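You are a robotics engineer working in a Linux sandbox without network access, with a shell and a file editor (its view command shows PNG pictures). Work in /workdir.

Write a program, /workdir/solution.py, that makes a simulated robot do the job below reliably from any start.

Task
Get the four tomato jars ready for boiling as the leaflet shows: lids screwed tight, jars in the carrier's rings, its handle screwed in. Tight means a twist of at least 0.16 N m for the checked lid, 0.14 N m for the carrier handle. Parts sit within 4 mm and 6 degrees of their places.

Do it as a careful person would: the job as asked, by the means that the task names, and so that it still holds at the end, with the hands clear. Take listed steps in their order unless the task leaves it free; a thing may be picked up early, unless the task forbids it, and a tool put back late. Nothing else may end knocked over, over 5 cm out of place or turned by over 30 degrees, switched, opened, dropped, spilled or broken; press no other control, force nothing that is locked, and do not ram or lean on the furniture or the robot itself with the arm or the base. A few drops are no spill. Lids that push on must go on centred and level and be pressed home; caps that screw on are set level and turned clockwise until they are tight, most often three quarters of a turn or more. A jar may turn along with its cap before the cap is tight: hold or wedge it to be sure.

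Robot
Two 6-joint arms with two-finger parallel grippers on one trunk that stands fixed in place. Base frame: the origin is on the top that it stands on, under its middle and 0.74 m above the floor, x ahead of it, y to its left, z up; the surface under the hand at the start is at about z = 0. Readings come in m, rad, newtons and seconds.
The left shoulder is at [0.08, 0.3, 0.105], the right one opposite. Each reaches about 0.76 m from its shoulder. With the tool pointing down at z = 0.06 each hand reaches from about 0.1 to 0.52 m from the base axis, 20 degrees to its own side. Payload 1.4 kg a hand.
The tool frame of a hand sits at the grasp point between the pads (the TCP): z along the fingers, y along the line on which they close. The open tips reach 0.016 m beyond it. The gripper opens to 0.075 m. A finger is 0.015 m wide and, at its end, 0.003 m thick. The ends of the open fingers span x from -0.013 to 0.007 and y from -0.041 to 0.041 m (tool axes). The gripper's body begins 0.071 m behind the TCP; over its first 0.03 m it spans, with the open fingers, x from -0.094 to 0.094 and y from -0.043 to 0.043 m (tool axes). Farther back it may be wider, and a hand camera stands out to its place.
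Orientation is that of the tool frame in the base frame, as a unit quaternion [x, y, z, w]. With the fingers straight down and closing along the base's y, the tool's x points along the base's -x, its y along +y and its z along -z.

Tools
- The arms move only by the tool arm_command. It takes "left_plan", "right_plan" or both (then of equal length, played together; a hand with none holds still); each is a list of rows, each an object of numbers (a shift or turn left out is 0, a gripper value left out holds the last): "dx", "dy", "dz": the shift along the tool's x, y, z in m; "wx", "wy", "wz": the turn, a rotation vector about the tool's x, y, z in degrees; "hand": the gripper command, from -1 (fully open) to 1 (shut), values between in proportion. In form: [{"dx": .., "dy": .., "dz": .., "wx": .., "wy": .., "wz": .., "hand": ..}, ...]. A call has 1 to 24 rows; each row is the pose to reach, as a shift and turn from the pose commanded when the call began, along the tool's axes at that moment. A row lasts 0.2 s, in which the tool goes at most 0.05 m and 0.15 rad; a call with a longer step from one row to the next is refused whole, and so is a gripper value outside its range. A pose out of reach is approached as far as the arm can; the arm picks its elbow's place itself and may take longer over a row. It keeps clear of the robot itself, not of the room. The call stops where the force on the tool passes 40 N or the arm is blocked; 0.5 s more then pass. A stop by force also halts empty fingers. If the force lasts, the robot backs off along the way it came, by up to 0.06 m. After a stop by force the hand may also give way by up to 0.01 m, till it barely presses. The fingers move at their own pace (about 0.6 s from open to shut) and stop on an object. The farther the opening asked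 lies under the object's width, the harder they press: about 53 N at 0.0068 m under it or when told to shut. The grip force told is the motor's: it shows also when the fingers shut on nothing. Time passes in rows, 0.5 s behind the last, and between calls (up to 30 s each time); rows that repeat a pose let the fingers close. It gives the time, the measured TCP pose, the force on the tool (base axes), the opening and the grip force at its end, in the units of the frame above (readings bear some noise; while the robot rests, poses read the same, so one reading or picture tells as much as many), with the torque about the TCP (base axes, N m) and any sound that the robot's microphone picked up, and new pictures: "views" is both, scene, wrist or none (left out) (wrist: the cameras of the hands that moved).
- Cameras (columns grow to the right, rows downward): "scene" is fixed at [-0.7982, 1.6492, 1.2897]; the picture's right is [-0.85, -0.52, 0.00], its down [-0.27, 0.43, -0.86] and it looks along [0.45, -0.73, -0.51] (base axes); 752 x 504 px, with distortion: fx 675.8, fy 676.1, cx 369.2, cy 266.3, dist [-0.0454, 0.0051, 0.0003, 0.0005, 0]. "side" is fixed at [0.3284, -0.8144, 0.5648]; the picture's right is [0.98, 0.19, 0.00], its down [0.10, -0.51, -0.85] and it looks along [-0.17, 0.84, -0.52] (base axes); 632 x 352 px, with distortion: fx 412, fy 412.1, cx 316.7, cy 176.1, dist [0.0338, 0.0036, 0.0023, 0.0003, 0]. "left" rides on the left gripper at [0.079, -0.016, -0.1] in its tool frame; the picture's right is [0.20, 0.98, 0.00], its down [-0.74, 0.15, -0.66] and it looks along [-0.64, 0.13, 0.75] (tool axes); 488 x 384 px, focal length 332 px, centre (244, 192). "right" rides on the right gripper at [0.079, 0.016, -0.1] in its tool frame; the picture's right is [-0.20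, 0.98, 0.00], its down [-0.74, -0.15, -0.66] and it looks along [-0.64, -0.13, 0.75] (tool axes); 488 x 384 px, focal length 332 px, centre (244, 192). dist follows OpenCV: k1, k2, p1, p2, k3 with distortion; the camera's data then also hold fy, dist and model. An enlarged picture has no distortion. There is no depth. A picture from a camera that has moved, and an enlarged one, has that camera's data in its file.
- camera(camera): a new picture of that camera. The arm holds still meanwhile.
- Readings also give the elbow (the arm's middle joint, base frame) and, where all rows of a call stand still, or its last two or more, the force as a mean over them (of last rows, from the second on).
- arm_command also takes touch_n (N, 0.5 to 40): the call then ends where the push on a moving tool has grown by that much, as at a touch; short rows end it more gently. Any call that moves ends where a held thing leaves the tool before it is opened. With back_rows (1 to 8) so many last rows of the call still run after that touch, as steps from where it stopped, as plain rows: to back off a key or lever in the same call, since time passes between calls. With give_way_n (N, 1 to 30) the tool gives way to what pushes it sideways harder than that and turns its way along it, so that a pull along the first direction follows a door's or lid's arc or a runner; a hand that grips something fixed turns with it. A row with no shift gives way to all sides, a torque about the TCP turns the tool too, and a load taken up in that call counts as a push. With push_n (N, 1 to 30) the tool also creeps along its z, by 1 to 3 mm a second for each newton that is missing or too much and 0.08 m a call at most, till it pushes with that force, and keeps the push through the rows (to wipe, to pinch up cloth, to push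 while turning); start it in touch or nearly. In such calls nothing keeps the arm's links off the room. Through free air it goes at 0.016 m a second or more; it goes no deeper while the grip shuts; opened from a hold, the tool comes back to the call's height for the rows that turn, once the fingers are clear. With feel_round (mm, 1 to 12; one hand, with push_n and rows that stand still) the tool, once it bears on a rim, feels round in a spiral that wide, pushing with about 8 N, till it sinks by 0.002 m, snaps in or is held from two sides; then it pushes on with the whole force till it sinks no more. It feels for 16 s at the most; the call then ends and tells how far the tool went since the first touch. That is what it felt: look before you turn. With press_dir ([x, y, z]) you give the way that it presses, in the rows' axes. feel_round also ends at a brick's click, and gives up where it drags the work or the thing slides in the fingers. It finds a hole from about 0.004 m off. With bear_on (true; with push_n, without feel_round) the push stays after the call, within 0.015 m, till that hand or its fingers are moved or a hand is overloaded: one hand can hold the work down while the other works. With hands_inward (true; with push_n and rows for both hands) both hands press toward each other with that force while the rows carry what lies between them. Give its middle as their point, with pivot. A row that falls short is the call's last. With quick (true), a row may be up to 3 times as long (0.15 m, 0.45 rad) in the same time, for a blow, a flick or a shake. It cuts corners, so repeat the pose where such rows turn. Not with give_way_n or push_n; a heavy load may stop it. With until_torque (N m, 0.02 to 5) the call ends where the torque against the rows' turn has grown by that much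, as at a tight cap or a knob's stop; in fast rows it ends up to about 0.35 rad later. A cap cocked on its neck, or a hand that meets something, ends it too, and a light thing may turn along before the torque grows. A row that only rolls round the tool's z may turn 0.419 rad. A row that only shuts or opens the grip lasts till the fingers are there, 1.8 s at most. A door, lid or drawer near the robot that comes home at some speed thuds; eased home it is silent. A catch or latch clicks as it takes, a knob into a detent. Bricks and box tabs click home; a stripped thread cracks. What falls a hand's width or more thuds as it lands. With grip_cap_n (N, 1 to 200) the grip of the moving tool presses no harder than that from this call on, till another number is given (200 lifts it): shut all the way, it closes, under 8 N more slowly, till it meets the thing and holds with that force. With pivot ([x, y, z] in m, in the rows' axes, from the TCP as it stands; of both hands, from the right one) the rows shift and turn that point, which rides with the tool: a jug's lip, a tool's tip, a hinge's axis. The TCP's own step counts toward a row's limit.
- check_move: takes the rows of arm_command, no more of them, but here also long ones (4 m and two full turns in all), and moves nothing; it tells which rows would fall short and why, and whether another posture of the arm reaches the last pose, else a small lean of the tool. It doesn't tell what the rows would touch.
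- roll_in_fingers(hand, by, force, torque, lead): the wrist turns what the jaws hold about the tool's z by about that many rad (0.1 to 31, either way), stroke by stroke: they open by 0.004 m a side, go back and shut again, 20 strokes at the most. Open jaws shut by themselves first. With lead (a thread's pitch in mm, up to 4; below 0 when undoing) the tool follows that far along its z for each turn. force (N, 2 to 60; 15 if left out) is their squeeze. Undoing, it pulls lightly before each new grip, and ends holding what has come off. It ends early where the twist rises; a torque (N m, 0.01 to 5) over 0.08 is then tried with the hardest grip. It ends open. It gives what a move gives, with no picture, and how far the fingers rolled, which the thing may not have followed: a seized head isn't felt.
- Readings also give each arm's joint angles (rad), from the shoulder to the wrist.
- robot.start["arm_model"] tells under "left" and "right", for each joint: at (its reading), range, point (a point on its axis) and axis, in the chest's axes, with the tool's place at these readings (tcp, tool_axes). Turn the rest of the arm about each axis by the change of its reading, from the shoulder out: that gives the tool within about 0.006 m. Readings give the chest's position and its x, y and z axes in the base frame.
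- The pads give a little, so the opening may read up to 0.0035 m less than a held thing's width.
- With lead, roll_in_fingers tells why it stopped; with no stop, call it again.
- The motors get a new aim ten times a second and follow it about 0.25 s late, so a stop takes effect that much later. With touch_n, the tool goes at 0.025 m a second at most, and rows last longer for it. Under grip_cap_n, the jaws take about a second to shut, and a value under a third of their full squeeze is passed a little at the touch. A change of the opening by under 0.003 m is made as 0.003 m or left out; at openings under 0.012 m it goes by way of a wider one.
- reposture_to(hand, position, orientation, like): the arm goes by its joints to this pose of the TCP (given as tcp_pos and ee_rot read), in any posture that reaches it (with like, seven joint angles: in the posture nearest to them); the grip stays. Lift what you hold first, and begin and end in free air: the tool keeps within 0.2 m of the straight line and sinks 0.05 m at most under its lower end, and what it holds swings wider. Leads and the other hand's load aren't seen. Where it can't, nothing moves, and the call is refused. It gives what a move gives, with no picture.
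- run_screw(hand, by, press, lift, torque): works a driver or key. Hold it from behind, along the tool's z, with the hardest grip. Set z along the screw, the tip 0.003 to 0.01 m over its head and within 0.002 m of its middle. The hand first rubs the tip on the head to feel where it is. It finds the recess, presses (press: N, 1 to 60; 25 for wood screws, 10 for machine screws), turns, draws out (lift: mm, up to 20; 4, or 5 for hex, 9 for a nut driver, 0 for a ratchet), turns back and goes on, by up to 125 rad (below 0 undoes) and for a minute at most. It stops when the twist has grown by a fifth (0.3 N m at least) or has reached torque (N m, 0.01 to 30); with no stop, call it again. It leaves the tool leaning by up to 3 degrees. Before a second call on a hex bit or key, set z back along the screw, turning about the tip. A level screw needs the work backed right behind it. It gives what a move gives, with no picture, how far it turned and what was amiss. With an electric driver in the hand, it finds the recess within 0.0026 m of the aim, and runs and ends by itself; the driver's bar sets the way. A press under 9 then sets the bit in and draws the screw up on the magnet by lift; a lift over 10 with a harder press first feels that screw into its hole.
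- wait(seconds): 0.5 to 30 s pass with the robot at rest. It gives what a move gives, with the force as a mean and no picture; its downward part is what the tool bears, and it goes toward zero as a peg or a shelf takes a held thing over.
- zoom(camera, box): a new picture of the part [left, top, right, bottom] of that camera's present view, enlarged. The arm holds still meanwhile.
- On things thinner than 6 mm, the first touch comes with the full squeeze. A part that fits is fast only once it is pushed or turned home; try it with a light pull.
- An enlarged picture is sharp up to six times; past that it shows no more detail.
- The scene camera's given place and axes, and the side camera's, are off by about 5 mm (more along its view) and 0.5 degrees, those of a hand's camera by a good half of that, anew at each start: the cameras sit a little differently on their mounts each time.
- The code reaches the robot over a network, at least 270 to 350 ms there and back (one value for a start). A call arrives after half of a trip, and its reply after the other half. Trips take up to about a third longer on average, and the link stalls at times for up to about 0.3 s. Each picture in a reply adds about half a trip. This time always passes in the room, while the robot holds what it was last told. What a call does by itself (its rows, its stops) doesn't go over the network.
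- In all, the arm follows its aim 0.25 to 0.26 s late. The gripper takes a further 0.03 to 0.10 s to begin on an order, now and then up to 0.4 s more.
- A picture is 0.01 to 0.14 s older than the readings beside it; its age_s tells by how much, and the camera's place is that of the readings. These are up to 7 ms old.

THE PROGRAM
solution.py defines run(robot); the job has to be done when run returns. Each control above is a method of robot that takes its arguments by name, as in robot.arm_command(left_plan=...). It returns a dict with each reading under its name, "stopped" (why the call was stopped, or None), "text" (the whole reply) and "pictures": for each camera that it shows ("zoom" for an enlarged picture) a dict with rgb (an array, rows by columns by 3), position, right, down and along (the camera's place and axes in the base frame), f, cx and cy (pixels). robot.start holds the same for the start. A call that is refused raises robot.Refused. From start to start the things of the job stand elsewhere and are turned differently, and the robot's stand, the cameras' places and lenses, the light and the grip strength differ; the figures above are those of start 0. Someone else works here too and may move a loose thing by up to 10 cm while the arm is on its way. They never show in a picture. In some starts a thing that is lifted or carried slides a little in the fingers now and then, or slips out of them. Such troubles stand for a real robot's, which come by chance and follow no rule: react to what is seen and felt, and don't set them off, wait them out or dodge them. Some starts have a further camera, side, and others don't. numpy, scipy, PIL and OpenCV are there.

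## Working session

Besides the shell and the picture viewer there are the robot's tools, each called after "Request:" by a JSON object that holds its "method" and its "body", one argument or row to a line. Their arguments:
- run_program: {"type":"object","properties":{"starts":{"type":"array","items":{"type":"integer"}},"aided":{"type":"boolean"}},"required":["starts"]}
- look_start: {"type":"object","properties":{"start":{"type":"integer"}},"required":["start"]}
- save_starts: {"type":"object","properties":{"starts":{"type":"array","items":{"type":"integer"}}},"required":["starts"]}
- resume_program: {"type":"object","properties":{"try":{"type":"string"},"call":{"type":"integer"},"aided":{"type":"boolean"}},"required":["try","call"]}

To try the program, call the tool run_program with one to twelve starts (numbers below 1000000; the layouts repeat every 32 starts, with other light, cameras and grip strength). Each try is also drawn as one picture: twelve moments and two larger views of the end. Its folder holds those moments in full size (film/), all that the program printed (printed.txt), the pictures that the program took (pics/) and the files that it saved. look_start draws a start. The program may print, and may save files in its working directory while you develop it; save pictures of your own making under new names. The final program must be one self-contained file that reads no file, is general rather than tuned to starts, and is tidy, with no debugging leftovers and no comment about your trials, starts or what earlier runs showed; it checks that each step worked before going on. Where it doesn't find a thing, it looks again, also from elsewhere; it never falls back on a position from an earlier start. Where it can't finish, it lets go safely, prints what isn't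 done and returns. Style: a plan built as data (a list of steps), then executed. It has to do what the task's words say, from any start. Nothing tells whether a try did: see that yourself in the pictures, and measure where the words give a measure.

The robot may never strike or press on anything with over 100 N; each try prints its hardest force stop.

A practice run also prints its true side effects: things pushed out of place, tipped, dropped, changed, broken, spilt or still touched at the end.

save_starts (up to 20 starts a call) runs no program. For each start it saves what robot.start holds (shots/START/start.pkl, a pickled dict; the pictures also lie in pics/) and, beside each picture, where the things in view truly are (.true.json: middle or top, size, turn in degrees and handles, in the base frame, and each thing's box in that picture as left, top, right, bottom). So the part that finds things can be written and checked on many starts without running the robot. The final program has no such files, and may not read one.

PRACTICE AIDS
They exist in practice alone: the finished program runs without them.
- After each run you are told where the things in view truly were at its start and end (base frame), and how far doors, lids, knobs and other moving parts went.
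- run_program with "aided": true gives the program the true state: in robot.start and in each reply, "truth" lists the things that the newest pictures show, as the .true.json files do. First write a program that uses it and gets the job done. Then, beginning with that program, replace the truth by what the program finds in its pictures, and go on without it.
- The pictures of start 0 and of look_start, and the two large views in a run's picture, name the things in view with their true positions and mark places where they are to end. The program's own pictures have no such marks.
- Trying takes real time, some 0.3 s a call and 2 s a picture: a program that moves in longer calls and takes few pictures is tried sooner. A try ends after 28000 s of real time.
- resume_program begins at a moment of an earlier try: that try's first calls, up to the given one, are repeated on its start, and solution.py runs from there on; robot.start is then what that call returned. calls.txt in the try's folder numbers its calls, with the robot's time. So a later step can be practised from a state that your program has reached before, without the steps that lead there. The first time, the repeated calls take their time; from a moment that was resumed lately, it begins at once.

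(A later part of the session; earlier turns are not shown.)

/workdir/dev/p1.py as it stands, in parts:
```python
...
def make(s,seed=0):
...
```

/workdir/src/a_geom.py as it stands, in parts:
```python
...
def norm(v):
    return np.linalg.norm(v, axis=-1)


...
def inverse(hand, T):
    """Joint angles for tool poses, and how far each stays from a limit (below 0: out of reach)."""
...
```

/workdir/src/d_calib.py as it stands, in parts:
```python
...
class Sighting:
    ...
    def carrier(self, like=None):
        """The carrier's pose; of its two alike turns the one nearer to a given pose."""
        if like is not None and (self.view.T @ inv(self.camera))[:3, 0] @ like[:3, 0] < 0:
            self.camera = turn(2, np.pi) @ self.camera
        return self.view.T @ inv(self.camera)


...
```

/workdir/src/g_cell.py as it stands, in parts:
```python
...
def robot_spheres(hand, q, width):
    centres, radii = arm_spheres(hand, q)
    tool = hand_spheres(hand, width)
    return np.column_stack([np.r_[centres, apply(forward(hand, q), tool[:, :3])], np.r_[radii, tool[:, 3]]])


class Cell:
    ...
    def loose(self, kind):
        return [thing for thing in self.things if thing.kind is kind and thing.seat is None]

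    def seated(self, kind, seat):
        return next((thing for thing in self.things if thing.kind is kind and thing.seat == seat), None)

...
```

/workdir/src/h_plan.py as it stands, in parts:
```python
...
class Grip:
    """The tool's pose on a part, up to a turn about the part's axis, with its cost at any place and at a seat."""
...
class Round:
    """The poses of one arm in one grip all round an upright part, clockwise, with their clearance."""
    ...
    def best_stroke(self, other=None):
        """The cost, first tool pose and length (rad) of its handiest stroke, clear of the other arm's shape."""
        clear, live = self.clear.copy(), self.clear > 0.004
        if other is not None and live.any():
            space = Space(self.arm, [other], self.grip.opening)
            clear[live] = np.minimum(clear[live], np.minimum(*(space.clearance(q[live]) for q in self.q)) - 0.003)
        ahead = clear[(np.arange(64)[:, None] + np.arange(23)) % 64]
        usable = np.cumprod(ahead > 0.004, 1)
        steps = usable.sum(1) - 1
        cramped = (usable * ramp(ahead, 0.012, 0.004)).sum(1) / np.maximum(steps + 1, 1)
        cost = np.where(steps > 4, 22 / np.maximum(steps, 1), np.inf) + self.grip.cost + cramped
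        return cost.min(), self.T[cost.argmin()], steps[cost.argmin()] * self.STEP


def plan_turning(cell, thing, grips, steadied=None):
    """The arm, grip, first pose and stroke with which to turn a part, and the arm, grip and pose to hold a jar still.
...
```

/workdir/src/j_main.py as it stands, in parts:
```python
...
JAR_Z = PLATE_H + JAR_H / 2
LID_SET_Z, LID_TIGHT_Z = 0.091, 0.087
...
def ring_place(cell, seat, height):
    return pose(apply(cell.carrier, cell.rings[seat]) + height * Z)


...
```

```bash
cd /workdir/dev && cat > p3.py <<'E'
from p1 import *
import h_plan
def lean(g): return f"{np.degrees(np.arctan2(g.T[0,2],-g.T[2,2])):.0f}"
info=[]
h_plan.trace=lambda *w:info.append(w)
out_=float(sys.argv[2])
h_plan.BRACES=[Grip(l,h-out_/np.tan(rad(abs(l))),TIP+out_/np.sin(rad(abs(l))),2*JAR_R,0.03,(65-abs(l))/50+20*(h+0.008),play=0.008) for l in (38,45,52,59,66,-38,-45,-52,-59,-66) for h in (-0.007,0.002,0.01)]
TG=[Grip(l,0.002,0.0115,2*LID_R,0.025,(l/40)**2,play=0.012) for l in (0,8,-8,15,-15,22,-22,30,-30,38,45)]
for s in eval(sys.argv[1]):
    c=make(s,0);t0=time.time();out=[]
    for k,j in enumerate(c.loose(JAR)): j.T=ring_place(c,k,JAR_Z);j.seat=k
    for k,l in enumerate(sorted(c.loose(LID),key=lambda t:norm(t.at-c.carrier[:3,3]))):
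        l.T=ring_place(c,k,LID_TIGHT_Z);l.seat=k
    for k in range(4):
        l=c.seated(LID,k)
        (a,g,T,ln),h=plan_turning(c,l,TG,c.seated(JAR,k))
        out.append(f"{a.hand[0]}{lean(g)}:{np.degrees(ln):.0f}/"+(f"{lean(h[1])},{(h[2][2,3]+h[2][2,2]*TIP)*1e3:.0f}({info[-1][1]:.1f})" if h else f"NONE{info[-1][2]-1}{l.at[:2]}{(l.at-c.carrier[:3,3])[:2]}"))
    print(s,*out,'%.0fs'%(time.time()-t0),flush=True)
E
(timeout 560 python3 p3.py "range(0,16)" 0.011 > /tmp/o1 2>&1 &) ; timeout 560 python3 p3.py "range(16,32)" 0.011 > /tmp/o2 2>&1; sleep 5; cat /tmp/o1 /tmp/o2
```

```text
0 l38:45/-52,54(4.7) r38:73/-59,55(3.4) l8:73/-66,63(3.3) l8:73/-66,63(3.3) 46s
1 l38:45/-52,54(4.7) r38:45/-52,54(4.7) l-8:56/-59,55(3.1) r45:73/-52,45(4.2) 34s
2 r8:124/NONE182[ 0.38 -0.01][ 0.04 -0.04] r38:45/-52,54(4.7) r-8:56/-59,55(3.2) l-8:56/-59,55(3.2) 53s
3 l0:124/NONE165[0.38 0.09][ 0.04 -0.04] r38:62/-59,55(4.5) l8:73/-66,63(3.3) r45:73/-52,45(4.2) 41s
4 l38:45/-52,54(4.7) r45:56/-52,45(4.6) l8:73/-66,63(3.3) r45:73/-52,45(4.2) 41s
5 l8:124/NONE105[0.4  0.09][ 0.05 -0.02] r15:73/-66,63(3.4) r38:45/-52,54(4.7) l-8:51/-59,55(3.5) 39s
6 l38:45/-52,54(4.7) r8:73/-66,63(3.3) r38:45/-52,54(4.7) l8:73/-66,63(3.3) 53s
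7 l38:45/-52,54(4.7) l38:68/-66,63(4.2) r0:124/NONE148[ 0.37 -0.11][0.05 0.03] r-8:56/-59,55(3.2) 40s
8 l0:124/NONE151[0.37 0.1 ][ 0.04 -0.04] r38:45/-52,54(4.7) l8:73/-66,63(3.3) r45:73/-52,45(4.2) 43s
9 l38:45/-52,54(4.7) r45:51/-52,54(4.6) l8:73/-66,63(3.3) l8:73/-66,63(3.3) 53s
10 l45:51/-52,54(4.6) r8:73/-66,63(3.3) r38:45/-52,54(4.7) l-8:56/-59,55(3.2) 47s
11 l38:45/-52,54(4.7) r38:45/-52,54(4.7) l-8:56/-59,55(3.2) l8:73/-66,63(3.5) 45s
16 l8:124/NONE161[0.42 0.09][ 0.04 -0.04] r38:28/-52,54(7.2) l-8:56/-59,55(3.1) r45:73/-52,45(4.2) 30s
17 l38:45/-52,54(4.7) r8:73/-66,63(3.3) r38:73/-59,55(3.9) r8:73/-66,63(3.3) 43s
18 l0:68/-66,63(3.5) l8:73/-66,63(3.3) r38:45/-52,54(4.7) l8:73/-66,63(3.3) 39s
19 r0:124/NONE235[ 0.28 -0.14][ 0.02 -0.05] r38:73/-59,55(4.3) l15:73/-66,63(3.4) r-15:51/-52,45(3.9) 38s
20 l45:51/-52,54(4.5) l15:73/-66,63(3.4) r0:68/-66,63(3.3) r0:124/NONE217[ 0.19 -0.06][-0.04  0.04] 34s
21 l38:45/-52,54(5.7) r38:45/-52,54(4.7) l8:73/-66,63(3.3) l8:73/-66,63(3.3) 53s
22 l38:73/-59,55(3.6) r-8:51/-59,55(3.7) r38:45/-52,54(4.7) r38:73/-59,55(4.3) 45s
23 l38:45/-52,45(5.1) r38:45/-52,54(4.7) r-8:56/-59,55(3.2) l-8:56/-59,55(3.2) 58s
24 l0:56/-66,63(3.5) r45:51/-52,54(4.6) r8:73/-66,63(3.3) r38:73/-59,55(3.9) 32s
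25 l45:73/-52,45(4.3) r38:73/-59,55(3.7) r15:73/-66,63(3.4) r45:73/-52,45(4.2) 40s
26 l38:45/-52,54(4.7) l45:73/-52,45(4.2) r38:45/-52,54(4.7) r8:73/-66,63(3.3) 43s
27 l38:45/-52,54(5.3) r45:56/-52,45(4.6) r8:73/-66,63(3.5) r15:68/-66,63(3.5) 33s
28 l38:45/-52,54(4.7) r45:51/-52,54(4.6) l8:73/-66,63(3.3) r45:73/-52,45(4.2) 38s
```

```bash
cd /workdir && python3 - <<'E'
def sub(f,a,b):
    s=open(f).read();assert s.count(a)==1,(f,a,s.count(a));open(f,'w').write(s.replace(a,b))
sub('src/h_plan.py',"for q in self.q)) - 0.003)","for q in self.q)) + 0.002)")
sub('src/h_plan.py',"np.where(steps > 4,","np.where(steps > 2,")
E
cd dev; sed -i 's/^h_plan.BRACES=.*/h_plan.BRACES=[Grip(-l,h-o\/np.tan(rad(l)),TIP+o\/np.sin(rad(l)),2*JAR_R,0.03,(70-abs(l))\/50,play=0.008) for l in (45,52,59,66,72) for h in (-0.007,0.002,0.01,0.015) for o in [out_+0.01*np.cos(rad(l))]]/' p3.py
(timeout 560 python3 p3.py "[2,3,5,7,12,13]" 0.004 > /tmp/o1 2>&1 &) ; timeout 560 python3 p3.py "[8,16,19,20,14,15]" 0.004 > /tmp/o2 2>&1; sleep 15; cat /tmp/o1 /tmp/o2
```

```text
2 l38:39/-52,62(5.1) r38:84/-59,63(3.4) r8:84/-66,68(2.2) l8:84/-66,68(2.2) 8s
3 l38:34/-52,67(6.5) r38:79/-59,63(3.5) l8:84/-66,68(2.2) r38:68/-66,68(3.2) 6s
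5 l45:45/-52,62(5.5) r15:79/-66,68(2.3) r38:79/-59,63(3.6) r22:56/-66,68(3.0) 6s
7 l38:73/-59,63(3.7) l38:68/-66,68(3.2) r45:22/-45,62(7.6) r8:84/-66,68(2.2) 6s
12 l38:84/-59,63(3.5) r38:56/-52,54(3.8) l8:84/-66,68(2.2) r45:84/-52,54(3.4) 5s
13 l38:84/-59,63(3.5) r38:79/-59,63(3.5) l8:84/-66,68(2.2) l8:84/-66,68(2.6) 8s
8 l38:34/-52,67(6.4) r38:79/-59,63(3.5) l8:84/-66,68(2.2) r38:68/-66,68(3.2) 6s
16 l45:28/-45,54(7.6) r38:39/-59,63(5.3) l8:84/-66,68(2.2) r45:84/-52,54(3.4) 4s
19 l45:45/-45,54(5.7) r-8:62/-66,68(3.0) l15:79/-66,68(2.3) r-15:56/-52,54(3.1) 7s
20 l38:84/-59,63(3.4) l15:79/-66,68(2.3) r0:73/-66,68(2.2) r0:124/NONE1[ 0.19 -0.06][-0.04  0.04] 6s
14 l38:84/-59,63(3.4) r38:84/-59,63(3.4) r8:84/-66,68(2.2) l8:84/-66,68(2.2) 9s
15 l38:84/-59,63(3.4) r0:51/-59,55(3.0) r38:84/-59,63(3.4) l8:84/-66,68(2.6) 11s
```

```bash
cd /workdir/dev; sed -i 's/^h_plan.BRACES=.*/h_plan.BRACES=[Grip(-l,h-o\/np.tan(rad(abs(l))),TIP+o\/np.sin(rad(abs(l))),2*JAR_R,0.03,(70-abs(l))\/50+(l<0),play=0.008) for l in (45,52,59,66,-45,-52,-59,-66) for h in (-0.007,0.002,0.01,0.015) for o in [out_+0.01*np.cos(rad(l))]]/' p3.py
(timeout 560 python3 p3.py "[0,1,4,6,9,10,11,17,18,21]" 0.004 > /tmp/o1 2>&1 &) ; timeout 560 python3 p3.py "[20,7,16,22,23,24,25,26,27,28,29,30,31]" 0.004 > /tmp/o2 2>&1; sleep 5; cat /tmp/o1 /tmp/o2
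```

```text
0 l38:84/-59,63(3.4) r38:124/-66,63(2.9) r8:84/-66,68(2.2) r8:84/-66,68(2.2) 11s
1 l38:84/-59,63(3.5) r38:79/-59,63(3.5) l8:84/-66,68(2.2) r38:68/-66,68(3.2) 13s
4 l38:84/-59,63(3.5) r38:84/-59,63(3.4) l8:84/-66,68(2.2) r45:84/-52,54(3.4) 15s
6 l38:84/-59,63(3.4) r8:84/-66,68(2.2) r38:84/-59,63(3.4) l8:84/-66,68(2.2) 13s
9 l38:84/-59,63(3.5) r38:84/-59,63(3.4) l8:84/-66,68(2.2) l8:84/-66,68(2.2) 13s
10 l38:84/-59,63(3.4) r8:84/-66,68(2.2) r38:84/-59,63(3.5) l8:84/-66,68(2.2) 11s
11 l38:84/-59,63(3.5) r38:79/-59,63(3.5) l8:84/-66,68(2.2) l8:79/-66,63(2.7) 12s
17 l38:84/-59,63(3.4) r8:84/-66,68(2.2) r0:79/-66,68(2.7) r8:79/-66,63(2.6) 13s
18 l0:73/-66,68(2.4) l8:84/-66,68(2.2) r38:84/-59,63(3.5) l8:79/-66,63(2.6) 8s
21 l38:56/-52,54(4.8) r38:84/-59,63(3.4) r8:84/-66,68(2.2) l8:84/-66,68(2.2) 16s
20 l38:84/-59,63(3.4) l15:79/-66,68(2.3) r0:73/-66,68(2.2) r0:124/NONE215[ 0.19 -0.06][-0.04  0.04] 17s
7 l38:73/-59,63(3.7) l38:68/-66,68(3.2) r45:22/-45,62(7.6) r8:84/-66,68(2.2) 13s
16 l45:28/-45,54(7.6) r38:39/-59,63(5.3) l8:84/-66,68(2.2) r45:84/-52,54(3.4) 11s
22 l0:56/-66,68(2.9) l-8:56/-59,63(3.3) r38:84/-59,63(3.5) r38:79/-59,55(3.8) 28s
23 l38:84/-59,63(4.1) r38:84/-59,63(3.4) r8:84/-66,68(2.2) l8:84/-66,68(2.2) 14s
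24 l0:62/-66,68(2.4) r38:84/-59,63(3.4) r8:79/-66,63(2.6) r38:84/-59,63(3.1) 7s
25 l-8:51/-59,68(3.4) r38:84/-59,63(3.1) r15:79/-66,68(2.3) r45:84/-52,54(3.5) 16s
26 l38:84/-59,63(3.5) l38:84/-59,63(3.4) r38:84/-59,63(3.4) r8:84/-66,68(2.4) 22s
27 l38:56/-52,54(4.5) r38:84/-59,63(3.3) r8:84/-66,68(2.7) r15:68/-66,68(2.5) 15s
28 l38:84/-59,63(3.5) r38:84/-59,63(3.4) l8:84/-66,68(2.2) r45:84/-52,54(3.4) 14s
29 l-8:51/-59,68(3.4) l0:124/NONE210[0.2  0.05][-0.04 -0.04] r38:84/-59,63(3.1) r15:73/-66,68(2.4) 22s
30 l38:56/-52,54(4.7) r38:84/-59,63(3.4) r8:84/-66,68(2.2) l8:84/-66,68(2.2) 15s
31 l45:34/-45,62(6.0) r38:84/-59,63(3.4) r8:84/-66,68(2.2) l8:84/-66,68(2.2) 11s
```

```bash
cd /workdir/dev; sed -i 's/30,-30,38,45)\]/30,-30,38,45,-38,-45,52)]/; s/-45,-52,-59,-66) for h/-45,-52,-59,-66,-72) for h/' p3.py
(timeout 560 python3 p3.py "[29,7,31]" 0.004 > /tmp/o1 2>&1 &) ; timeout 560 python3 p3.py "[20,16,3]" 0.004 > /tmp/o2 2>&1; sleep 5; cat /tmp/o1 /tmp/o2
```

```text
29 l-8:51/-59,68(3.4) l0:124/NONE210[0.2  0.05][-0.04 -0.04] r38:84/-59,63(3.1) r15:73/-66,68(2.4) 24s
7 l38:73/-59,63(3.7) l38:68/-66,68(3.2) r52:39/-45,54(5.9) r8:84/-66,68(2.2) 17s
31 l45:34/-45,62(6.0) r38:84/-59,63(3.4) r8:84/-66,68(2.2) l8:84/-66,68(2.2) 11s
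20 l38:84/-59,63(3.4) l15:79/-66,68(2.3) r0:73/-66,68(2.2) r0:124/NONE215[ 0.19 -0.06][-0.04  0.04] 21s
16 l52:34/-45,54(6.5) r38:39/-59,63(5.3) l8:84/-66,68(2.2) r45:84/-52,54(3.4) 15s
3 l52:51/-45,54(6.1) r38:79/-59,63(3.5) l8:84/-66,68(2.2) r38:68/-66,68(3.2) 16s
```

```bash
cd /workdir/dev; cat > p5.py <<'E'
from p1 import *
import h_plan
from t39n import nm
def lean(g): return f"{np.degrees(np.arctan2(g.T[0,2],-g.T[2,2])):.0f}"
BR=[Grip(-l,h-o/np.tan(rad(abs(l))),TIP+o/np.sin(rad(abs(l))),2*JAR_R,0.03,0,play=0.008) for l in (38,45,52,59,66,-45,-52,-59,-66,-72,-78) for h in (-0.007,0.002,0.01,0.015) for o in [0.004+0.01*np.cos(rad(l))]]
TG=[Grip(l,0.002,0.0115,2*LID_R,0.025,(l/40)**2,play=0.012) for l in (0,15,-15,30,-30,38,45,-38,-45,52)]
for s,k in ((20,3),(29,1)):
    c=make(s,0)
    for i,j in enumerate(c.loose(JAR)): j.T=ring_place(c,i,JAR_Z);j.seat=i
    for i,l in enumerate(c.loose(LID)): l.T=ring_place(c,i,LID_TIGHT_Z);l.seat=i
    lid,jar=c.seated(LID,k),c.seated(JAR,k);print(s,lid.at,c.carrier[:3,3])
    def az(T,at): v=-T[:3,2] if abs(T[2,2])<.99 else T[:3,0];return int(np.degrees(np.arctan2(v[1],v[0])))
    H=[];Tn=[]
    for a in c.arms:
        for g in BR:
            r=Round(c,jar,a,g);ok=np.nonzero(r.clear>.003)[0]
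            if len(ok): print(' help',a.hand,lean(g),round(g.height*1e3),sorted(az(r.T[i],0) for i in ok)[::3]);H+=[(a,g,r.T[i]) for i in ok]
        for g in TG:
            r=Round(c,lid,a,g);ok=np.nonzero(r.clear>.004)[0]
            if len(ok): print(' turn',a.hand,lean(g),sorted(az(r.T[i],0) for i in ok)[::4]);Tn+=[(a,g,r.T[i],r.q[0][i]) for i in ok]
    res=[]
    for a,g,T in H:
        S=robot_spheres(a.hand,inverse(a.hand,T)[0],g.opening)
        for b,g2,T2,q in Tn[::2]:
            if b is not a:
                S2=robot_spheres(b.hand,q,g2.opening);d=norm(S[:,None,:3]-S2[:,:3])-S[:,3:]-S2[:,3];i,j=np.unravel_index(d.argmin(),d.shape);res.append((round(d.min()*1e3,1),a.hand,lean(g),round(g.height*1e3),az(T,0),nm(i),lean(g2),az(T2,0),nm(j)))
    for r in sorted(res)[::-1][:8]: print(r)
E
cat > t39n.py <<'E'
nF=42
def nm(i): return ['wr0','wr1','wr2','el0','fa','fa','fa','fa','ua','ua','ua','ua','el'][i] if i<13 else 'fing%d'%((i-13)%22) if i<13+44 else 'palm' if i<13+44+12 else 'motor' if i<13+44+16 else 'cam'
E
timeout 500 python3 p5.py
```

```text
20 [ 0.19 -0.06  0.09] [ 0.24 -0.1   0.  ]
 help left 45 -18 [-180, 78, 95, 112, 129]
 help left 45 -9 [-180, 78, 95, 112, 129]
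 help left 45 -1 [-180, 73, 90, 106, 123]
 help left 45 4 [-180, 73, 90, 106, 123]
 help left 52 -15 [-180, 84, 101, 118]
 help left 52 -6 [-180, 84, 101, 118]
 help left 52 2 [-180, 84, 101, 118]
 help left 52 7 [-180, 78, 95, 112, 129]
 help left 59 -12 [-180, 95, 112, 129]
 help left 59 -3 [-180, 90, 106, 123]
 help left 59 5 [-180, 90, 106, 123]
 help left 59 10 [-180, 84, 101, 118]
 help left 66 6 [90, 106, 123]
 help left 66 11 [84, 101, 118]
 turn left 0 [-174, -151, -129, 11, 33, 56, 78, 157, 180]
 turn left 15 [-180, -157, 22, 45, 67, 90, 112, 135, 157]
 turn left -15 [-180, -157, 28]
 turn left 30 [-180, 22, 45, 67, 90, 112, 135, 157]
 turn left -30 [-180, 174]
 turn left 38 [-180, 33, 56, 78, 101, 123, 146]
 turn left 45 [-180, 33, 56, 78, 101, 123]
 turn left -38 [-180, 174]
 turn left -45 [-180]
 turn left 52 [-180, 45, 67, 90, 112, 135]
 help right -38 -22 [-157]
 help right -38 -13 [-157]
 help right -38 -5 [-157]
 help right -38 0 [-157]
 help right -45 4 [-157]
 help right 45 -18 [-168]
 help right 45 -9 [-168, -89]
 help right 45 -1 [-168, -151, -78]
 help right 45 4 [-168, -151, -84]
 help right 52 -15 [-163]
 help right 52 -6 [-163]
 help right 52 2 [-168, -84]
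 help right 52 7 [-168, -151, -78]
 help right 59 -12 [-157]
 help right 59 -3 [-157]
 help right 59 5 [-157]
 help right 59 10 [-157]
 help right 66 6 [-157]
 help right 66 11 [-157]
 turn right 0 [-174, -151, -129, -106, -84, -61, -39, -16, 118, 140, 163]
 turn right 15 [-180, -157, -135, -112, -89, -67, -44, -22, 129, 151, 174]
 turn right -15 [-180, -61, -11, 11, 129, 151, 174]
 turn right 30 [-180, -157, -135, -112, -89, -67, -44, -22, 163]
 turn right -30 [-180, 140, 163]
 turn right 38 [-180, -157, -135, -112, -89, -67, -44, 151]
 turn right 45 [-174, -151, -129, -106, -84, -61]
 turn right -38 [-163]
 turn right 52 [-168, -146, -123, -101, -78, -56]
(np.float64(10.6), 'right', '-38', -22, -157, 'cam', '52', 33, 'fing21')
(np.float64(10.5), 'right', '-38', -13, -157, 'fing3', '52', 33, 'fing0')
(np.float64(10.4), 'right', '-38', -22, -157, 'fing6', '52', 45, 'fing0')
(np.float64(7.2), 'right', '-38', -22, -157, 'fing9', '52', 90, 'fing3')
(np.float64(7.1), 'right', '-38', -22, -157, 'fing6', '52', 67, 'fing0')
(np.float64(6.9), 'right', '-38', -22, -157, 'fing9', '52', 78, 'fing3')
(np.float64(6.8), 'right', '-38', -22, -157, 'fing6', '52', 56, 'fing0')
(np.float64(6.1), 'right', '-38', -22, -157, 'fing13', '52', 101, 'fing9')
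29 [0.2  0.05 0.09] [0.24 0.1  0.  ]
 help left -38 -22 [-135]
 help left 45 -9 [95]
 help left 45 -1 [84, 101]
 help left 45 4 [84, 101]
 help left 52 -6 [163]
 help left 52 2 [95]
 help left 52 7 [90]
 help left 59 10 [163]
 turn left 0 [-174, -151, -129, 5, 28, 50, 73, 95, 118, 140, 163]
 turn left 15 [-180, -157, -135, 22, 45, 67, 90, 112, 135, 157]
 turn left -15 [-180, -157, -135, -112, 11, 33]
 turn left 30 [-180, -157, 22, 45, 67, 90, 112, 135, 157]
 turn left -30 [-180, -157, 168]
 turn left 38 [-180, -157, 39, 61, 84, 106, 129, 151, 174]
 turn left 45 [-157, 78, 101, 123, 146, 168]
 turn left -38 [-163, 163]
 turn left -45 [-151]
 turn left 52 [61, 84, 106, 129, 151]
 help right 45 -18 [-135, -118, -101, -84, 168]
 help right 45 -9 [-135, -118, -101, -84, -67, 174]
 help right 45 -1 [-135, -118, -101, -84, -67, 174]
 help right 45 4 [-180, -123, -106, -89, -73, 174]
 help right 52 -15 [-135, -118, -101, -84, 168]
 help right 52 -6 [-135, -118, -101, -84, -67]
 help right 52 2 [-135, -118, -101, -84, -67]
 help right 52 7 [-135, -118, -101, -84, -67]
 help right 59 -12 [-135, -118, -101, 174]
 help right 59 -3 [-135, -118, -101, -84, -67]
 help right 59 5 [-135, -118, -101, -84, -67]
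 help right 59 10 [-135, -118, -101, -84, -67]
 help right 66 6 [-135, -118, -101]
 help right 66 11 [-135, -118, -101, -84]
 turn right 0 [-174, -151, -129, -106, -84, -61, -39, -16, 5, 146, 168]
 turn right 15 [-180, -157, -135, -112, -89, -67, -44, -22, 151, 174]
 turn right -15 [-180, -28, 157]
 turn right 30 [-180, -157, -135, -112, -89, -67, -44, -22, 174]
 turn right -30 [-180, 163]
 turn right 38 [-180, -157, -135, -112, -89, -67, -44, 163]
 turn right 45 [-180, -129, -106, -84, -61, -39, 174]
 turn right -38 [-180, 174]
 turn right -45 [-180]
 turn right 52 [-180, -123, -101, -78, -56, -33]
(np.float64(6.1), 'left', '-38', -22, -135, 'fing9', '-15', -22, 'fing5')
(np.float64(5.0), 'right', '59', -12, -95, 'fing8', '52', 84, 'fing2')
(np.float64(5.0), 'right', '59', -12, -106, 'fing8', '52', 73, 'fing2')
(np.float64(5.0), 'right', '59', -12, -118, 'fing8', '52', 61, 'fing2')
(np.float64(4.9), 'right', '66', 6, -95, 'fing5', '52', 84, 'fing2')
(np.float64(4.9), 'right', '66', 6, -106, 'fing5', '52', 73, 'fing2')
(np.float64(4.9), 'right', '66', 6, -118, 'fing5', '52', 61, 'fing2')
(np.float64(4.1), 'right', '59', -12, -95, 'fing8', '45', 84, 'fing2')
```

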